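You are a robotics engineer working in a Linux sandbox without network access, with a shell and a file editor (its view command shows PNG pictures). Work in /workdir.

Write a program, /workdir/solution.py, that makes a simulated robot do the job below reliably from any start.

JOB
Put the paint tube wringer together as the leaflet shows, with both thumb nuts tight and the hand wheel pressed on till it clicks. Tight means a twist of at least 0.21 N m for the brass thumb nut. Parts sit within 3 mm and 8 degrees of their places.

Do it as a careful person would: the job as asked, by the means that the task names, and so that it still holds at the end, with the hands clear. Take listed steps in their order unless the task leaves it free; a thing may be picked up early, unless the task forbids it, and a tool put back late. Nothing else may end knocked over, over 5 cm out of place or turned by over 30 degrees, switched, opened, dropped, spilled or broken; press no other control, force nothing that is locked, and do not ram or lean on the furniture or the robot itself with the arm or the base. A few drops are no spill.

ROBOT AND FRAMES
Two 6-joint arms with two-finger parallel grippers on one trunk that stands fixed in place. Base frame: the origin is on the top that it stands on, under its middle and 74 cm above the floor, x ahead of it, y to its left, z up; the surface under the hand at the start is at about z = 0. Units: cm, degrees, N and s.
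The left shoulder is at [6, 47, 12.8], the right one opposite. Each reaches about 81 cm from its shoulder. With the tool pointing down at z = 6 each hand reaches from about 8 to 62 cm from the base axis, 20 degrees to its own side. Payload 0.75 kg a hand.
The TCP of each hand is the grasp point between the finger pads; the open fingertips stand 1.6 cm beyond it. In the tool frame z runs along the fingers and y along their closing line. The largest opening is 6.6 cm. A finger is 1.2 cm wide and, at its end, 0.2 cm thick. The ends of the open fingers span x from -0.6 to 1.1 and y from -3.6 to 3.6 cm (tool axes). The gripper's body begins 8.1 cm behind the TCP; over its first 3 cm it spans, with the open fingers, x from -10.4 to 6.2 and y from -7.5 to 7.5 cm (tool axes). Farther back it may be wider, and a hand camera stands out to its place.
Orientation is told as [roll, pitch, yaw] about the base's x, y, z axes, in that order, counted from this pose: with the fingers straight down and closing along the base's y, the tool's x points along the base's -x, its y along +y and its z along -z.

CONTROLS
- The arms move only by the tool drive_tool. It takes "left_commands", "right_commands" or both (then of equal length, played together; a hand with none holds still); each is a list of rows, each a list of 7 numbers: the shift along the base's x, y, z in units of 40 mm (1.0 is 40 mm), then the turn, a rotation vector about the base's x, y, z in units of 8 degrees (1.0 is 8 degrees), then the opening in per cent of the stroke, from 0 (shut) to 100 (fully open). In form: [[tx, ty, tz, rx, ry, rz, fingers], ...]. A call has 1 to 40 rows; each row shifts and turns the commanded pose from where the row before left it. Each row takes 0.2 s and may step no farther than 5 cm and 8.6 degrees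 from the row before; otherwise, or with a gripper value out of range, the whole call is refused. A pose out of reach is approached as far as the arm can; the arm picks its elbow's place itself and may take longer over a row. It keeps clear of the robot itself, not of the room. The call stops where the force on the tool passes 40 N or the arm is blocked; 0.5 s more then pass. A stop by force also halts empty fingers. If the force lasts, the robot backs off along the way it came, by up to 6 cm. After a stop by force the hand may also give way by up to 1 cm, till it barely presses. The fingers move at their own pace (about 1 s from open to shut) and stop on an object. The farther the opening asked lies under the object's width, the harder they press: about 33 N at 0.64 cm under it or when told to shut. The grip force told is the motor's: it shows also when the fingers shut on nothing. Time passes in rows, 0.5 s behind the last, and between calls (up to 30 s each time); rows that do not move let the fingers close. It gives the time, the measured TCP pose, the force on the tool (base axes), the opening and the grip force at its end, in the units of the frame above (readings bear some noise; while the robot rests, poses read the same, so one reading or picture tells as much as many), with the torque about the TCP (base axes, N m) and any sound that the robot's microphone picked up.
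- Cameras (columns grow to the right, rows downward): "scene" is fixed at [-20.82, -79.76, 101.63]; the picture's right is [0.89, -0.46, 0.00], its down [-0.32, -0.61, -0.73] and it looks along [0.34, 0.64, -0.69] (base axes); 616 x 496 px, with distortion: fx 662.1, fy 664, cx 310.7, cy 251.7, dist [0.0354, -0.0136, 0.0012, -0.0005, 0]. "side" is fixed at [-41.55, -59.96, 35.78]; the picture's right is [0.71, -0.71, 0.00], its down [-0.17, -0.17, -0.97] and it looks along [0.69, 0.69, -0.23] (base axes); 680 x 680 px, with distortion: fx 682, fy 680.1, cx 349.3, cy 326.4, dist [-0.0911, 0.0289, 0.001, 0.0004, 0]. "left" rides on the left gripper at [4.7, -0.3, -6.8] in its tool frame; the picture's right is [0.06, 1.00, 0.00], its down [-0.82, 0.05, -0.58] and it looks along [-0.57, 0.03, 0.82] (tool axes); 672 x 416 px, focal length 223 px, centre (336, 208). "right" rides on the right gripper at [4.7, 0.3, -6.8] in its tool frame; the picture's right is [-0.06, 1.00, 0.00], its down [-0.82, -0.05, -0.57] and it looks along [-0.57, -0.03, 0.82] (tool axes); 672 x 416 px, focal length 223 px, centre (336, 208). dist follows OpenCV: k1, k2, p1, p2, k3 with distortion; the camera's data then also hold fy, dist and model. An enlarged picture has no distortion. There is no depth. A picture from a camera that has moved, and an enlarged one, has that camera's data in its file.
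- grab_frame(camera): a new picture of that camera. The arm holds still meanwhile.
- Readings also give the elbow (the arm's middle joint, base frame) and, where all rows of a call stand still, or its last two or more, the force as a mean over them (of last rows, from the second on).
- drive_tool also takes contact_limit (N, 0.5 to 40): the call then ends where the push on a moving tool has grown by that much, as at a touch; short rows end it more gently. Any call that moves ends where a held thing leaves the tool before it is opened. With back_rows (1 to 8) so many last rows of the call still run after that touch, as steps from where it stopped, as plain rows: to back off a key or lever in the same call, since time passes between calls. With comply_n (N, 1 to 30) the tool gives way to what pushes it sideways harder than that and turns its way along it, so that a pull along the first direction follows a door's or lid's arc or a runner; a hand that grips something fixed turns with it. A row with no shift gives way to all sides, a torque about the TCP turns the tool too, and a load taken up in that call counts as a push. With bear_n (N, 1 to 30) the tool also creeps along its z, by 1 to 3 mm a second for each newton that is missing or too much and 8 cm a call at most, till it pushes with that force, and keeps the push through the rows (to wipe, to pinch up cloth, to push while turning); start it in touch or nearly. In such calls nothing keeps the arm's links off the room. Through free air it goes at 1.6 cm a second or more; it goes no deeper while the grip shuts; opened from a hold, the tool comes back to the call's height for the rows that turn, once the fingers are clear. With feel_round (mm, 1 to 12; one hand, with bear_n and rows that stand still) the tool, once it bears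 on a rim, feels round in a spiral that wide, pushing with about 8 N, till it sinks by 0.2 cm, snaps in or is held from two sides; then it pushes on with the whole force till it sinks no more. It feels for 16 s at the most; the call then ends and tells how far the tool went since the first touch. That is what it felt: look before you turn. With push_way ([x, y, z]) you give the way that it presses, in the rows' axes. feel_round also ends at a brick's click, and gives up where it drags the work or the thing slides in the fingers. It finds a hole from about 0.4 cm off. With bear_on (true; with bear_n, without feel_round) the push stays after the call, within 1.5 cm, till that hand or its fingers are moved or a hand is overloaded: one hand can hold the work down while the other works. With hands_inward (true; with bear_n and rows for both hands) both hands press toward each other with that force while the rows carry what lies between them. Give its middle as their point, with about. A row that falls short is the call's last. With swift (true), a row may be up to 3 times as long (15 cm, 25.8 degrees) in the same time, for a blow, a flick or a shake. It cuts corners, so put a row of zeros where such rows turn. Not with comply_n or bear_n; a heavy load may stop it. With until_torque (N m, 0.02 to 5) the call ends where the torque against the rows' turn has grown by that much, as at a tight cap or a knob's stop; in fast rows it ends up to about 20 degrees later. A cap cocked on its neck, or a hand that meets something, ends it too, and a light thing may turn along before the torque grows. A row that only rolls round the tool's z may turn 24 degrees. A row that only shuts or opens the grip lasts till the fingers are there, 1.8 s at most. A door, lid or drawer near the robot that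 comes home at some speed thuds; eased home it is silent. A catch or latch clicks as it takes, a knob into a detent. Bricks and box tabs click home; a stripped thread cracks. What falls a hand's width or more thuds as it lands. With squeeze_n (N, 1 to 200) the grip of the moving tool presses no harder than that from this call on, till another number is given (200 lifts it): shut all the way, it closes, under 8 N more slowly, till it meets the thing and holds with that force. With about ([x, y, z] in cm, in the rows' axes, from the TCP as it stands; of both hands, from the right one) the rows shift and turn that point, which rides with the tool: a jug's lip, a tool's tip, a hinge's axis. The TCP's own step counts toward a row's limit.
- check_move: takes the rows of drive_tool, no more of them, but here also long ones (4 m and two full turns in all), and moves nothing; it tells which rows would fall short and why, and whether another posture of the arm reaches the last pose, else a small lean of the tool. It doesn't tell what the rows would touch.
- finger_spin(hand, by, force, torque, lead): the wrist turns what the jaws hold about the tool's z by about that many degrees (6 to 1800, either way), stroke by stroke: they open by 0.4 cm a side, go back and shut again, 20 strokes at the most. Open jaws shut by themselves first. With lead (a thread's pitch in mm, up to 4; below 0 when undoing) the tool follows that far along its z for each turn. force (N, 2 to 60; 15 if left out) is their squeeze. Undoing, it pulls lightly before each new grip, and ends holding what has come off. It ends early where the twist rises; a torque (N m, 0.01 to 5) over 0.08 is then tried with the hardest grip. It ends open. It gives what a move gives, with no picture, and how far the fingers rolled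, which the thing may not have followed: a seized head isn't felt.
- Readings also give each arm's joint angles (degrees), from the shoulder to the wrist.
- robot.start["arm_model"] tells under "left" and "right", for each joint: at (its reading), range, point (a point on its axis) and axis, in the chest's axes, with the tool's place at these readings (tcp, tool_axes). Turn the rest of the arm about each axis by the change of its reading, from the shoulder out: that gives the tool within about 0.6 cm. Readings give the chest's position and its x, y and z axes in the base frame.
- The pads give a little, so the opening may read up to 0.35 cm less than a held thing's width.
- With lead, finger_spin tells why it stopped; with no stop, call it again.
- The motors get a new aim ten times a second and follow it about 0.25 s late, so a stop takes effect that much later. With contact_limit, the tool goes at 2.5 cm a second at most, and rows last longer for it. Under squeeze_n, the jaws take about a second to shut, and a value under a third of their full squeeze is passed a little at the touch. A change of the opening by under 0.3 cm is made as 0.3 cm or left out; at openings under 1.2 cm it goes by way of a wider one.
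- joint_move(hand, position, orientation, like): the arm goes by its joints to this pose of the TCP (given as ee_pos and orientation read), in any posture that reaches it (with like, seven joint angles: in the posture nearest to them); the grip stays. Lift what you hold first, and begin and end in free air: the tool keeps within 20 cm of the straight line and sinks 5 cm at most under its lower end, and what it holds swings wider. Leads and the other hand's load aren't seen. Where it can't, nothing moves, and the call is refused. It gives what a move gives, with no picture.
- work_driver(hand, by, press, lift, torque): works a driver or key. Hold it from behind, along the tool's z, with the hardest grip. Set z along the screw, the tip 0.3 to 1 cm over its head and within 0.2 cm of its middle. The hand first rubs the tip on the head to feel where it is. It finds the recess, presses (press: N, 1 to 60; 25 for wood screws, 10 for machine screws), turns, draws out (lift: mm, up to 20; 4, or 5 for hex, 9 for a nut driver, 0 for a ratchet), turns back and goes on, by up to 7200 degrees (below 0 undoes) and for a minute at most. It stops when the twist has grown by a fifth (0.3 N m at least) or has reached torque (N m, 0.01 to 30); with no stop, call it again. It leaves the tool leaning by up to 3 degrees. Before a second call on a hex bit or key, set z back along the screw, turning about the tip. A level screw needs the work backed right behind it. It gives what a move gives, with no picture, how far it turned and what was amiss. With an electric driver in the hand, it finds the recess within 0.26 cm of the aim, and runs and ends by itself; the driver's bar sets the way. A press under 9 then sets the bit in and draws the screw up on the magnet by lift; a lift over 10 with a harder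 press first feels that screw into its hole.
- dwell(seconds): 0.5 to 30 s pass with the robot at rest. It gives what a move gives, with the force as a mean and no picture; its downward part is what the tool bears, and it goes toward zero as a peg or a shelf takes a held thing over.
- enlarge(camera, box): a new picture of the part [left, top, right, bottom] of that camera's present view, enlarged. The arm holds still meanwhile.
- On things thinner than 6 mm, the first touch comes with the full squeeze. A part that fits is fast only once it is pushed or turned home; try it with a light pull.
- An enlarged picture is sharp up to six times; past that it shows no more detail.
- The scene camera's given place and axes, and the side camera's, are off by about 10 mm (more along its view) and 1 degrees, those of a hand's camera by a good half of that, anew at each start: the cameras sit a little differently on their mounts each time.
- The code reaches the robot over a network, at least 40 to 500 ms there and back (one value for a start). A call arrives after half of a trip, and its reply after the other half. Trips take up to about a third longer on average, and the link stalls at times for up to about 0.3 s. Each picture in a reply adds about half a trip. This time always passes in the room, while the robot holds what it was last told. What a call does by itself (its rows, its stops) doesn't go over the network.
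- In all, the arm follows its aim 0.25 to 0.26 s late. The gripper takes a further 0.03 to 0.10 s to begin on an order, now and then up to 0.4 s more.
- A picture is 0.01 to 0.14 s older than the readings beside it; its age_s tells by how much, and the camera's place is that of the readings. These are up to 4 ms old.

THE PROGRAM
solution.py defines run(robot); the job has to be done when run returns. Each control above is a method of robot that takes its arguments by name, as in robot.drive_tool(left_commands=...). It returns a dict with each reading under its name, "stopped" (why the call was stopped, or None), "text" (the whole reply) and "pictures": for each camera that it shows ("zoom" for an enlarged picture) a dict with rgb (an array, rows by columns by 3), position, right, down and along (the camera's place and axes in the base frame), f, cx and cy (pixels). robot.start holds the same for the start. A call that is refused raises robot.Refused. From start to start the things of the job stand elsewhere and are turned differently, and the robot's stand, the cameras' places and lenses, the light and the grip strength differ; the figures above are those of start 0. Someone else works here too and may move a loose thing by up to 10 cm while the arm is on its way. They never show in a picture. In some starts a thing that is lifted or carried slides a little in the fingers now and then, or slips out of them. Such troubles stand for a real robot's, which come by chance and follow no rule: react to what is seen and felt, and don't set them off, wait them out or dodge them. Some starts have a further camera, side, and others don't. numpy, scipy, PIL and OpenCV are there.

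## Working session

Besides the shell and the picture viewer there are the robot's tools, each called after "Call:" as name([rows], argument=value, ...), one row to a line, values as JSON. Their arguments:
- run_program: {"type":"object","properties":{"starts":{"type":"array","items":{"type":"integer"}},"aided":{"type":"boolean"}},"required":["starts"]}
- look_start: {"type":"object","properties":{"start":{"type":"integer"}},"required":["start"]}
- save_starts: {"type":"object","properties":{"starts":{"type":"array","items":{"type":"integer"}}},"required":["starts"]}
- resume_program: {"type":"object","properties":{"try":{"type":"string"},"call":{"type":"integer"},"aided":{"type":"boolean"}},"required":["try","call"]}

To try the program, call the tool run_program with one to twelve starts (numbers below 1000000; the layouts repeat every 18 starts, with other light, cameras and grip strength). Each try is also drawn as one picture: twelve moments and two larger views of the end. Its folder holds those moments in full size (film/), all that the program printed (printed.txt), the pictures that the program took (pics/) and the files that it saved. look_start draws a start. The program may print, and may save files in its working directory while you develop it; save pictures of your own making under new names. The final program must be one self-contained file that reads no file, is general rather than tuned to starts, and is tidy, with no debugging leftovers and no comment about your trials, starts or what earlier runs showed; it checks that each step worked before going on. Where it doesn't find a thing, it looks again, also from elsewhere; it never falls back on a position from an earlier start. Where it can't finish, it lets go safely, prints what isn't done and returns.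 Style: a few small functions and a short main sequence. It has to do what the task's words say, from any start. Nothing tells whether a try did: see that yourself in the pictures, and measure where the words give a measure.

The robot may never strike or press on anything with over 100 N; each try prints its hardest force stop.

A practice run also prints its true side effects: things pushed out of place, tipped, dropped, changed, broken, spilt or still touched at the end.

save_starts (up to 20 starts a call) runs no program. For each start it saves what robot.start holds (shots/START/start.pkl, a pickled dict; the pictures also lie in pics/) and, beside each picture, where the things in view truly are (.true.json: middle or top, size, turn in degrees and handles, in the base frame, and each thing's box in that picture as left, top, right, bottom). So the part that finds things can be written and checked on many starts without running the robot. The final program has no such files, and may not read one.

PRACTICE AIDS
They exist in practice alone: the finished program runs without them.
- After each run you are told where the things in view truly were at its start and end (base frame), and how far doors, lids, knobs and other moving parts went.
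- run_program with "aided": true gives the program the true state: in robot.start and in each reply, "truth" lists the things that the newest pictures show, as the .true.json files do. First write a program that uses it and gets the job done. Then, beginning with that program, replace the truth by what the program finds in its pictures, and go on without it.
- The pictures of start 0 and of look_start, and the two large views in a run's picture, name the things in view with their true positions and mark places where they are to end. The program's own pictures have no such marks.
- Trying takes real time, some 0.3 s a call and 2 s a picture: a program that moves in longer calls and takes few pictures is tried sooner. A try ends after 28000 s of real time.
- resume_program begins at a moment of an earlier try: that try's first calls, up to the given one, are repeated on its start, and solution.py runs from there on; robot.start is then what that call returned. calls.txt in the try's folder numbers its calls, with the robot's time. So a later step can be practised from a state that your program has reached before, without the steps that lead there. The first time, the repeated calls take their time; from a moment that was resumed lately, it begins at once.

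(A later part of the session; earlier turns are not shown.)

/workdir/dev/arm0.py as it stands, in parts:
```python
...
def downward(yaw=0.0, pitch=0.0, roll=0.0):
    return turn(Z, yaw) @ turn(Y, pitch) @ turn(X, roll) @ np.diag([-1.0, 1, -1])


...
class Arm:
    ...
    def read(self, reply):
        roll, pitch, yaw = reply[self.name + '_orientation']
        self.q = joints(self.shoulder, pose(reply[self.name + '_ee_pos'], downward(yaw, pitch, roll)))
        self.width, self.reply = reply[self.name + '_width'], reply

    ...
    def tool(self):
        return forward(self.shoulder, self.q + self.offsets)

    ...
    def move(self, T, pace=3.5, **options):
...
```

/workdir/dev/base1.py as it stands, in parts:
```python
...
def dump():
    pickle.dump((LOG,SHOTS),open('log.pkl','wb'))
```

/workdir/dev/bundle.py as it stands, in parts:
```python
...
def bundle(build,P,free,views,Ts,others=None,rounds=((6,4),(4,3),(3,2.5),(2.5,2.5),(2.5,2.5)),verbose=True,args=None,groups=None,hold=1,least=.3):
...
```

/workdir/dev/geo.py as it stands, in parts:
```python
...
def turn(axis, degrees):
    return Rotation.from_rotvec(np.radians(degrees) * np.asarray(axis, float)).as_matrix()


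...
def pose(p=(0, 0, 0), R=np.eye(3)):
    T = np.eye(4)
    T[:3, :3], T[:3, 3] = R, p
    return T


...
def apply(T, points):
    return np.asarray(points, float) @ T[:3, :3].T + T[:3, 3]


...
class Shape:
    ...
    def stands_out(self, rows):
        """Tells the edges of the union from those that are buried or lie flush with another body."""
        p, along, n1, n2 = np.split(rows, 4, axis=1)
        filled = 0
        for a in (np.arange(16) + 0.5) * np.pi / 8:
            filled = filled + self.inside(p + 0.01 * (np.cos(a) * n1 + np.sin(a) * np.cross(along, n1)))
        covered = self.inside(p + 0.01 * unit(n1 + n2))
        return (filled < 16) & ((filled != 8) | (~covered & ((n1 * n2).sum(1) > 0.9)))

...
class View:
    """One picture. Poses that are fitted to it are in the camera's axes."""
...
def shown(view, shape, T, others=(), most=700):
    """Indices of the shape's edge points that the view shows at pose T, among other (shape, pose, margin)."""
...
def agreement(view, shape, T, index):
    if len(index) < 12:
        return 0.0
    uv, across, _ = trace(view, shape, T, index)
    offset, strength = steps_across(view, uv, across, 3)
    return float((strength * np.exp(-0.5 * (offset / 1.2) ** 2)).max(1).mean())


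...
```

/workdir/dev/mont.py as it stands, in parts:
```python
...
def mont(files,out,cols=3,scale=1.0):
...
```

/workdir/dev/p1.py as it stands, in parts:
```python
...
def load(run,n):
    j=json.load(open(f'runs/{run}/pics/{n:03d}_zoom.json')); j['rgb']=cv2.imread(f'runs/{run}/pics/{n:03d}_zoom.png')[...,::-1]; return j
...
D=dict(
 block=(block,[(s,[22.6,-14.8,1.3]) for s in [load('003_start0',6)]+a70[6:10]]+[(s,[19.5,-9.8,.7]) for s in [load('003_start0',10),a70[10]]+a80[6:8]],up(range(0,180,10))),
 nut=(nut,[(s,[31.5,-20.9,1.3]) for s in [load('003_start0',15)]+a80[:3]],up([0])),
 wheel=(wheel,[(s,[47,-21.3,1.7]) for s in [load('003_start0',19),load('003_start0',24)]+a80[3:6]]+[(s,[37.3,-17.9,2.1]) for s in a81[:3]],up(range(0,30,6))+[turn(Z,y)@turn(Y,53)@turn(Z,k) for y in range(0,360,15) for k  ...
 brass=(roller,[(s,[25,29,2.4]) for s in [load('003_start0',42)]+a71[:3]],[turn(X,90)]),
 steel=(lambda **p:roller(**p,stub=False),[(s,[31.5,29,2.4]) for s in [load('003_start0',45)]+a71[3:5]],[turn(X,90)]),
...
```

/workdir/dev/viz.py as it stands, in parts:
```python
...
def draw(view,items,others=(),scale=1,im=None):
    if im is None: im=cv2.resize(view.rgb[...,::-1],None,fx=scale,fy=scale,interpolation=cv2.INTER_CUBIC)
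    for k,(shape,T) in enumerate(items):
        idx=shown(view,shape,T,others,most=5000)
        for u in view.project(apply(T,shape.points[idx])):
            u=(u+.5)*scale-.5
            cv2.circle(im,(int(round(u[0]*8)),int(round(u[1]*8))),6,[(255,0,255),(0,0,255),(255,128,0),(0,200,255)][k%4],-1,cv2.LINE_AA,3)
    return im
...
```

View /workdir/v/a.png

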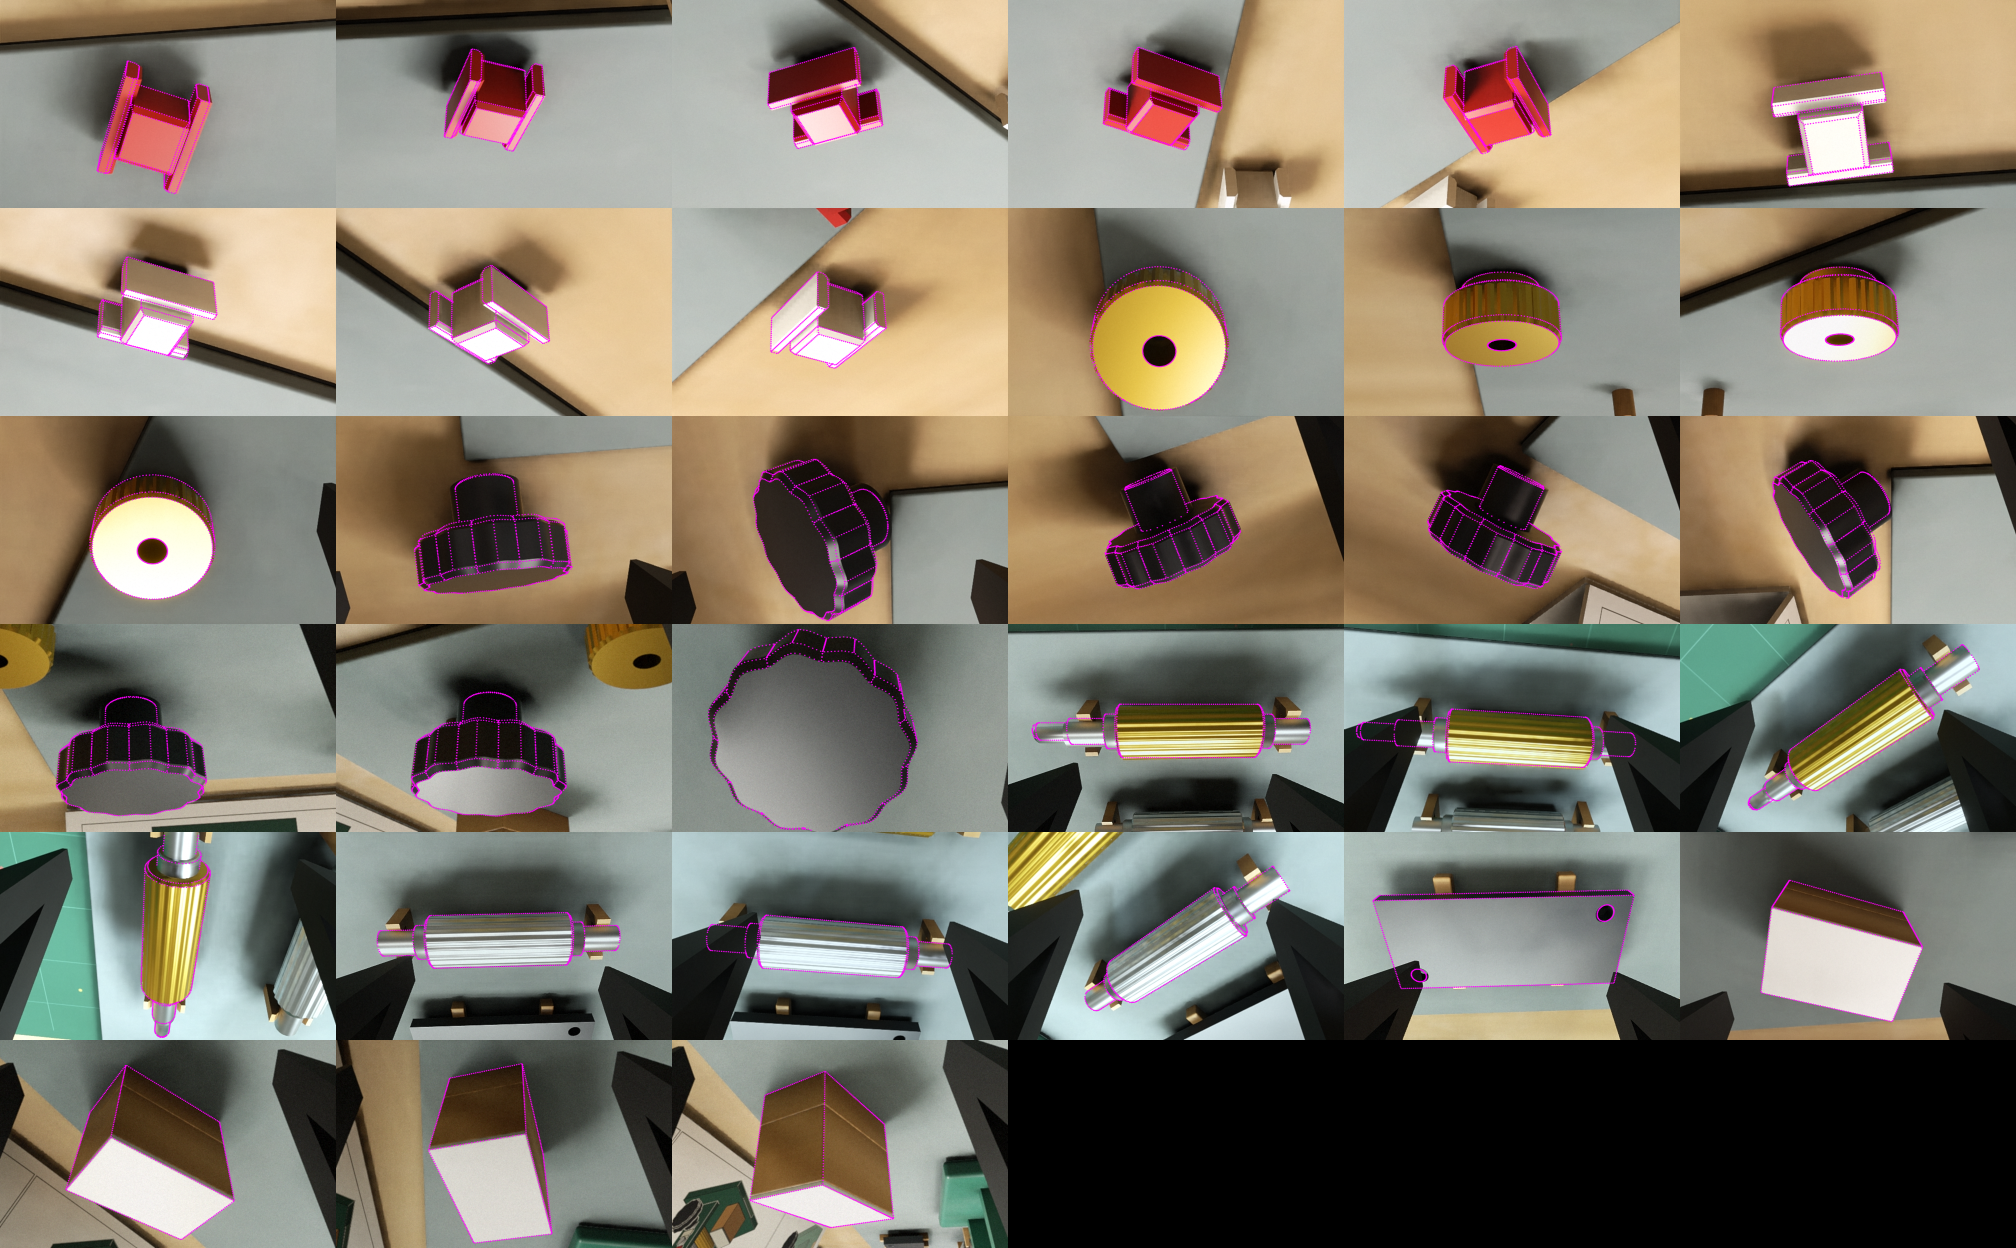

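```bash
cd /workdir; python - <<'E'
import re
s=open('dev/geo.py').read()
s=s.replace("return (filled < 16) & ((filled != 8) | (~covered & ((n1 * n2).sum(1) > 0.9)))","return (filled < 16) & ((filled < 8) | (filled > 9) | (~covered & ((n1 * n2).sum(1) > 0.9)))")
open('dev/geo.py','w').write(s)
E
cat > dev/p2.py <<'E'
from p1 import *
import inspect
T=pickle.load(open('dev/p1.pkl','rb'))
df=lambda f:{k:v.default for k,v in inspect.signature(f).parameters.items() if k!='stub'}
ims=[]; out={}
for name,f,fixed in (('block',block,['L']),('nut',nut,['h','rr']),('wheel',wheel,['h','z0']),('brass',roller,['Lj']),('steel',roller,['Lj','rs','Ls','cs']),('plate',plate,['b','h']),('bed',bed,['b','zt'])):
    V=[View(s) for s,p in D[name][1]]; P=df(f); build=D[name][0]; print(name)
    P,Ts=bundle(build,P,[k for k in P if k not in fixed],V,T[name],rounds=((8,6),(6,5),(5,4),(4,3),(3,),(3,),(2.5,),(2.5,)),least=.2,hold=100)
    S=build(**P); out[name]=(P,Ts)
    k=np.argsort([-agreement(v,S,t,shown(v,S,t)) for v,t in zip(V,Ts)])
    for i in k[[0,-1]][:2 if name in('block','nut','wheel','brass') else 1]: ims.append(draw(V[i],[(S,Ts[i])]))
pickle.dump(out,open('dev/p2.pkl','wb'))
mont(ims,'v/a.png',3,1)
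E
python dev/p2.py
```

```text
block
{'a': (0.605, 0.001), 'b': (0.569, 0.002), 'h': (0.705, 0.002), 'cx': (0.102, 0.002), 'cy': (-0.012, 0.003), 'cz': (0.103, 0.002), 'yi': (0.564, 0.002), 'yo': (0.876, 0.002), 'hf': (0.433, 0.001), 'fy': (0.079, 0.002), 'fz': (0.085, 0.003)}
scores [0.86 0.84 0.88 0.84 0.83 0.77 0.78 0.81 0.7 ]
nut
{'rh': (0.986, 0.005), 'zh': (-0.294, 0.004), 'zr': (0.596, 0.003), 'rt': (1.318, 0.002), 'ro': (0.321, 0.002), 'zr0': (-0.196, 0.004)}
scores [0.74 0.75 0.78 0.75]
wheel
{'rh': (0.916, 0.004), 'zd': (0.122, 0.002), 'R': (2.287, 0.004), 'amp': (0.07, 0.001), 'c': (0.187, 0.002), 'cz': (0.199, 0.001), 'ch': (-0.008, 0.005)}
scores [0.65 0.68 0.64 0.64 0.66 0.63 0.68 0.78]
brass
{'R': (1.241, 0.003), 'L': (3.292, 0.006), 'c': (0.117, 0.008), 'cz': (0.083, 0.005), 'rc': (0.773, 0.006), 'Lc': (3.91, 0.007), 'rj': (0.604, 0.004), 'rs': (0.386, 0.005), 'Ls': (7.255, 0.015), 'cs': (0.035, 0.01)}
scores [0.74 0.57 0.72 0.65]
steel
{'R': (1.227, 0.003), 'L': (3.283, 0.007), 'c': (0.128, 0.015), 'cz': (0.073, 0.007), 'rc': (0.776, 0.007), 'Lc': (3.912, 0.008), 'rj': (0.603, 0.004)}
scores [0.71 0.55 0.69]
plate
{'a': (2.285, 0.007), 'hx': (1.482, 0.011), 'hy': (4.49, 0.01), 'r': (0.385, 0.006)}
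scores [0.79]
bed
{'a': (1.701, 0.003), 'h': (2.412, 0.007)}
scores [0.85 0.83 0.84 0.84]
```

View /workdir/v/a.png

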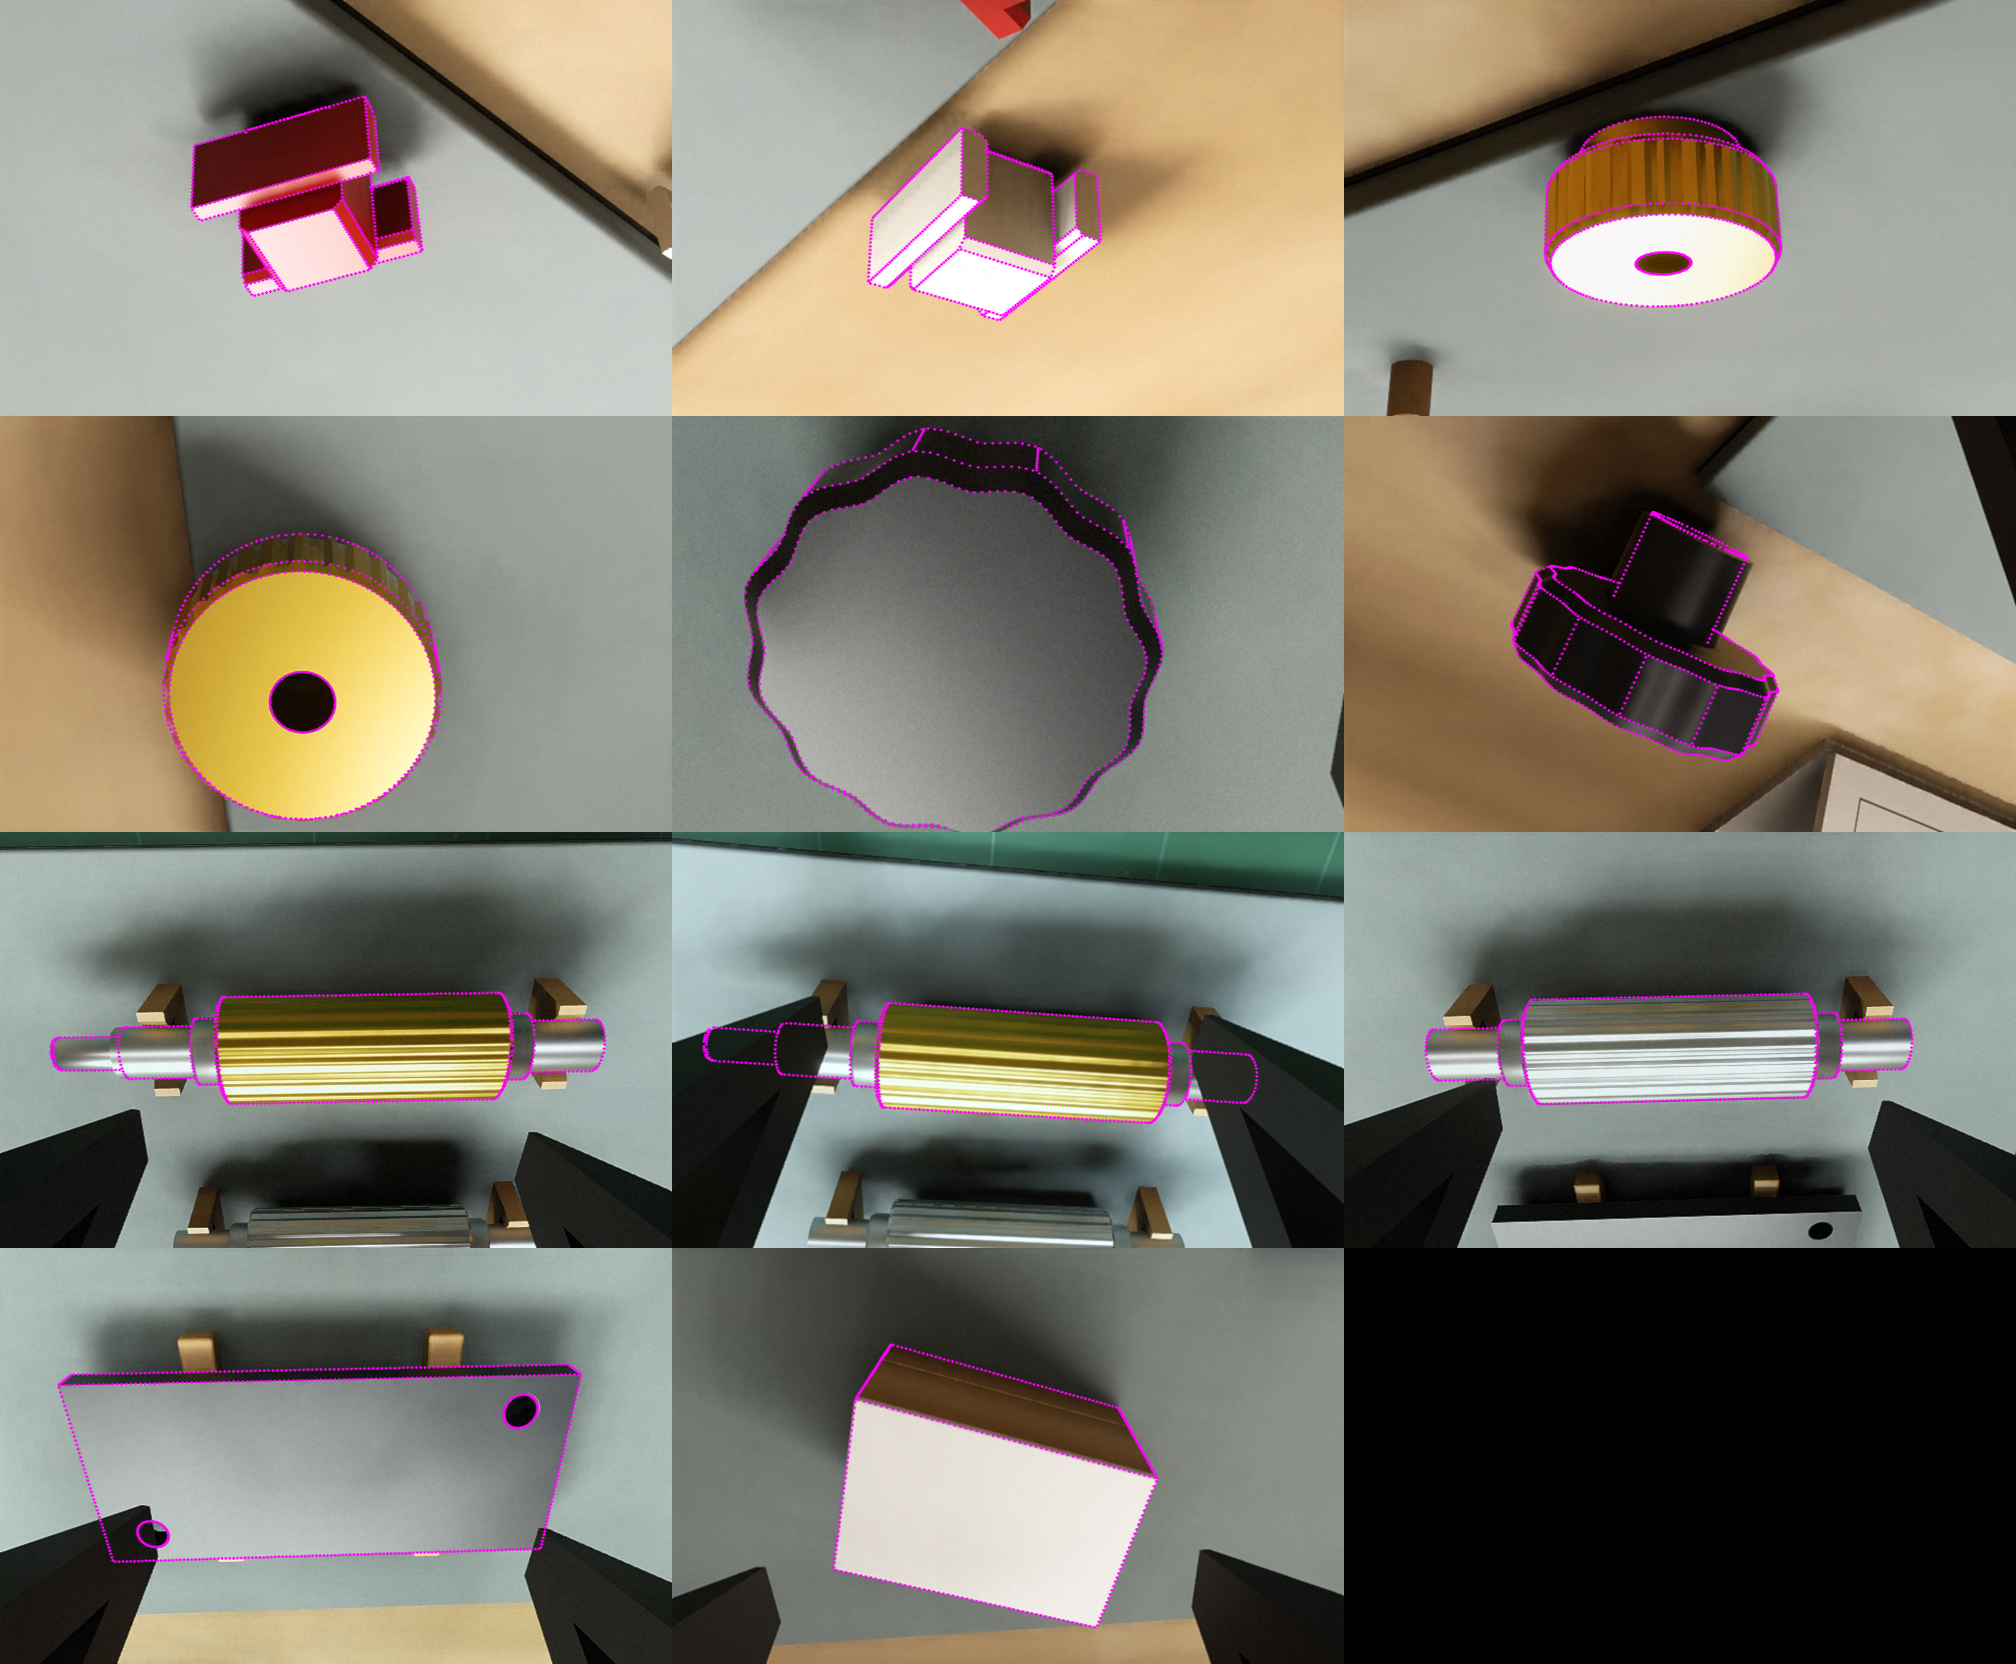

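```bash
cd /workdir; python - <<'E'
import pickle
for s in range(18):
    r=pickle.load(open(f'shots/{s}/start.pkl','rb'))
    print(s,r['left_ee_pos'],r['left_orientation'],r['left_width'],r['right_ee_pos'],r['right_orientation'],r['right_width'],r['chest position'])
print(r['arm_model']['left'])
E
cat > dev/x4.py <<'E'

import pickle
LOG=[]; SHOTS=[]; OUT=[]
def run(robot):
    try: main(robot)
    finally: pickle.dump((LOG,SHOTS,OUT),open('log.pkl','wb'))
def snap(s,box,tag):
    r=s.robot.enlarge(camera=s.name,box=box); pic=r['pictures']['zoom']
    SHOTS.append(dict(pic,hand=s.name,tag=tag,T=s.tool,q=s.q,w=s.width))
def shot(s,pt=None,k=1,tag='',uv=None):
    sg=1 if s.name=='left' else -1
    if uv is None:
        T=s.tool; c=apply(T,[4.7,-.3*sg,-6.8]); ax=T[:3,:3]@np.array([[.06*sg,1,0],[-.82,.05*sg,-.58],[-.57,.03*sg,.82]]).T
        v=ax.T@(np.array(pt)-c); uv=np.array([336,208])+222.6*v[:2]/v[2]
    w,h=336/k,208/k
    u=np.clip(uv,[w,h],[672-w,416-h])
    snap(s,[round(u[0]-w),round(u[1]-h),round(u[0]+w),round(u[1]+h)],tag)
def main(robot):
    L,R=Arm(robot,'left'),Arm(robot,'right')
    tr=robot.start['truth']
    def at(n,k=0):
        c=[t['centre'] for t in tr if t['name']==n]
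        return np.array(c[k]) if k<len(c) else None
    for A,s in ((R,-1),(L,1)):
        A.move(pose([*A.tool[:2,3],31],A.tool[:3,:3])); A.move(pose([26,32*s,31],downward(-90*s)))
    F=at('wringer frame')
    for A,s in ((R,-1),(L,1)):
        shot(A,k=2.4,uv=(336,205),tag='fingers')
        for y in (32,12):
            A.move(pose([26,y*s,31],downward(-90*s)))
            snap(A,[0,0,336,208],'survey'); snap(A,[336,0,672,208],'survey')
        if F is not None:
          for yaw,d in (((-90,3),(-10,3),(70,3),(-160,3)) if s>0 else ((90,9),(20,9),(140,9))):
            p=np.r_[F[:2]-d*turn(Z,yaw)[:2,0],18] if s>0 else np.r_[F[:2]+[-2,-11],18]
            A.move(pose(p,downward(yaw))); shot(A,F,1.7,'frame')
        for n,k in (('brass roller',0),('steel roller',0),('bridge plate',0),('white spacer block',0),('white spacer block',1),('red pressure block',0),('red pressure block',1),('brass thumb nut',0),('brass thumb nut',1),('tube bed',0),('hand wheel',0)):
            p=at(n,k)
            if p is None or (p[1]>0)!=(s>0): continue
            yaw=-90*s if p[0]>33 else -45*s if p[0]>12 else 0
            t=np.r_[p[:2]+[0,0],15]
            A.move(pose([*A.tool[:2,3],18],A.tool[:3,:3])); A.move(pose([*t[:2],18],downward(yaw)))
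            if np.linalg.norm(p[:2]-F[:2]-[2,0])>13 and np.linalg.norm(p[:2])>14: A.move(pose([*t[:2],p[2]+9],downward(yaw)))
            shot(A,p,2.5 if 'roller' in n or 'plate' in n else 4,f'{n}:{k}')
        A.move(pose([*A.tool[:2,3],20],A.tool[:3,:3])); A.move(pose([26,32*s,31],downward(-90*s)))
E
cat dev/geo.py dev/arm0.py dev/x4.py > solution.py
```

```text
0 [26.96, 23.04, 32.33] [0.4, 0.4, 0.0] 6.59 [35.12, -4.87, 22.73] [-0.8, 0.5, 0.1] 6.59 [0.02, -0.02, 12.8]
1 [32.39, 26.59, 28.47] [0.4, 0.3, 0.1] 6.61 [28.85, -2.78, 22.85] [-0.6, 0.3, 0.1] 6.61 [0.01, 0.0, 12.79]
2 [35.99, 21.34, 22.94] [0.5, 0.6, 0.0] 6.59 [33.8, -10.52, 22.91] [-0.5, 0.3, 0.1] 6.59 [-0.01, 0.01, 12.8]
3 [32.84, 13.29, 22.88] [0.5, 0.5, 0.0] 6.59 [33.26, -12.18, 22.91] [-0.6, 0.5, 0.1] 6.59 [-0.01, 0.01, 12.8]
4 [35.87, 21.54, 23.04] [0.4, 0.4, 0.0] 6.59 [34.73, -7.04, 22.81] [-0.7, 0.5, 0.1] 6.59 [-0.01, -0.0, 12.78]
5 [31.8, 15.72, 27.56] [0.6, 0.4, -0.1] 6.61 [32.89, -13.07, 22.9] [-0.6, 0.5, 0.1] 6.61 [-0.01, 0.0, 12.79]
6 [32.92, 13.25, 25.43] [0.6, 0.3, -0.1] 6.61 [32.25, -14.66, 27.39] [-0.6, 0.3, 0.1] 6.61 [0.0, 0.01, 12.8]
7 [27.66, 22.2, 32.0] [0.3, 0.3, 0.0] 6.59 [34.29, -8.86, 22.88] [-0.6, 0.5, 0.1] 6.59 [-0.01, 0.01, 12.8]
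8 [32.58, 13.97, 28.04] [0.6, 0.4, -0.1] 6.6 [32.93, -13.06, 22.9] [-0.5, 0.4, 0.3] 6.6 [0.0, -0.01, 12.81]
9 [34.28, 24.02, 25.24] [0.4, 0.3, 0.0] 6.6 [28.49, -5.79, 28.05] [-0.5, 0.3, 0.1] 6.6 [0.0, 0.01, 12.8]
10 [31.95, 15.4, 23.01] [0.5, 0.2, 0.0] 6.59 [34.74, -6.95, 22.78] [-0.7, 0.5, 0.1] 6.59 [0.01, -0.01, 12.79]
11 [34.62, 23.55, 25.64] [0.4, 0.4, 0.0] 6.6 [35.1, -5.04, 22.76] [-0.7, 0.5, 0.0] 6.6 [0.01, 0.0, 12.8]
12 [36.33, 20.75, 22.96] [0.4, 0.5, 0.0] 6.61 [34.91, -6.26, 22.75] [-0.7, 0.4, 0.1] 6.61 [-0.02, 0.0, 12.78]
13 [34.19, 24.23, 27.05] [0.4, 0.5, -0.1] 6.61 [34.36, -8.81, 22.82] [-0.7, 0.4, 0.2] 6.61 [-0.0, -0.01, 12.79]
14 [31.02, 17.07, 23.0] [0.4, 0.5, 0.0] 6.6 [35.17, -4.19, 22.81] [-0.7, 0.5, 0.1] 6.6 [0.02, 0.01, 12.8]
15 [32.62, 13.9, 22.93] [0.5, 0.4, 0.0] 6.59 [32.31, -14.48, 22.9] [-0.6, 0.4, 0.1] 6.59 [0.0, 0.01, 12.81]
16 [31.16, 17.0, 29.07] [0.5, 0.4, 0.0] 6.61 [33.05, -12.8, 22.93] [-0.7, 0.3, 0.1] 6.61 [0.0, -0.01, 12.8]
17 [38.24, 31.63, 25.46] [0.2, 0.5, 0.0] 6.61 [28.89, -2.74, 22.86] [-0.7, 0.4, 0.2] 6.61 [-0.01, -0.0, 12.79]
{'at': [25.47, 0.19, 0.0, 84.7, 0.06, 95.72, 25.39], 'range': [[-175.0, 175.0], [-104.0, 70.0], [0.0, 0.0], [2.0, 178.0], [-175.0, 175.0], [-105.0, 126.0], [-175.0, 175.0]], 'point': [[6.0, 47.0, -4.8], [6.0, 47.0, 0.0], [6.0, 47.0, 0.0], [11.47, 44.4, 29.98], [29.45, 35.83, 31.76], [38.44, 31.55, 32.66], [38.34, 31.58, 22.18]], 'axis': [[0.0, 0.0, -1.0], [0.4301, 0.9028, 0.0], [0.0, 0.0, 0.0], [0.4301, 0.9028, 0.0], [-0.8992, 0.4284, -0.089], [0.4302, 0.9028, -0.0011], [0.0101, -0.0036, 0.9999]], 'slides': [False, False, False, False, False, False, False], 'tcp': [38.25, 31.62, 12.68], 'tool_axes': [[-1.0, 0.0007, 0.0093], [0.0008, 1.0, 0.0036], [-0.0093, 0.0036, -1.0]]}
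```

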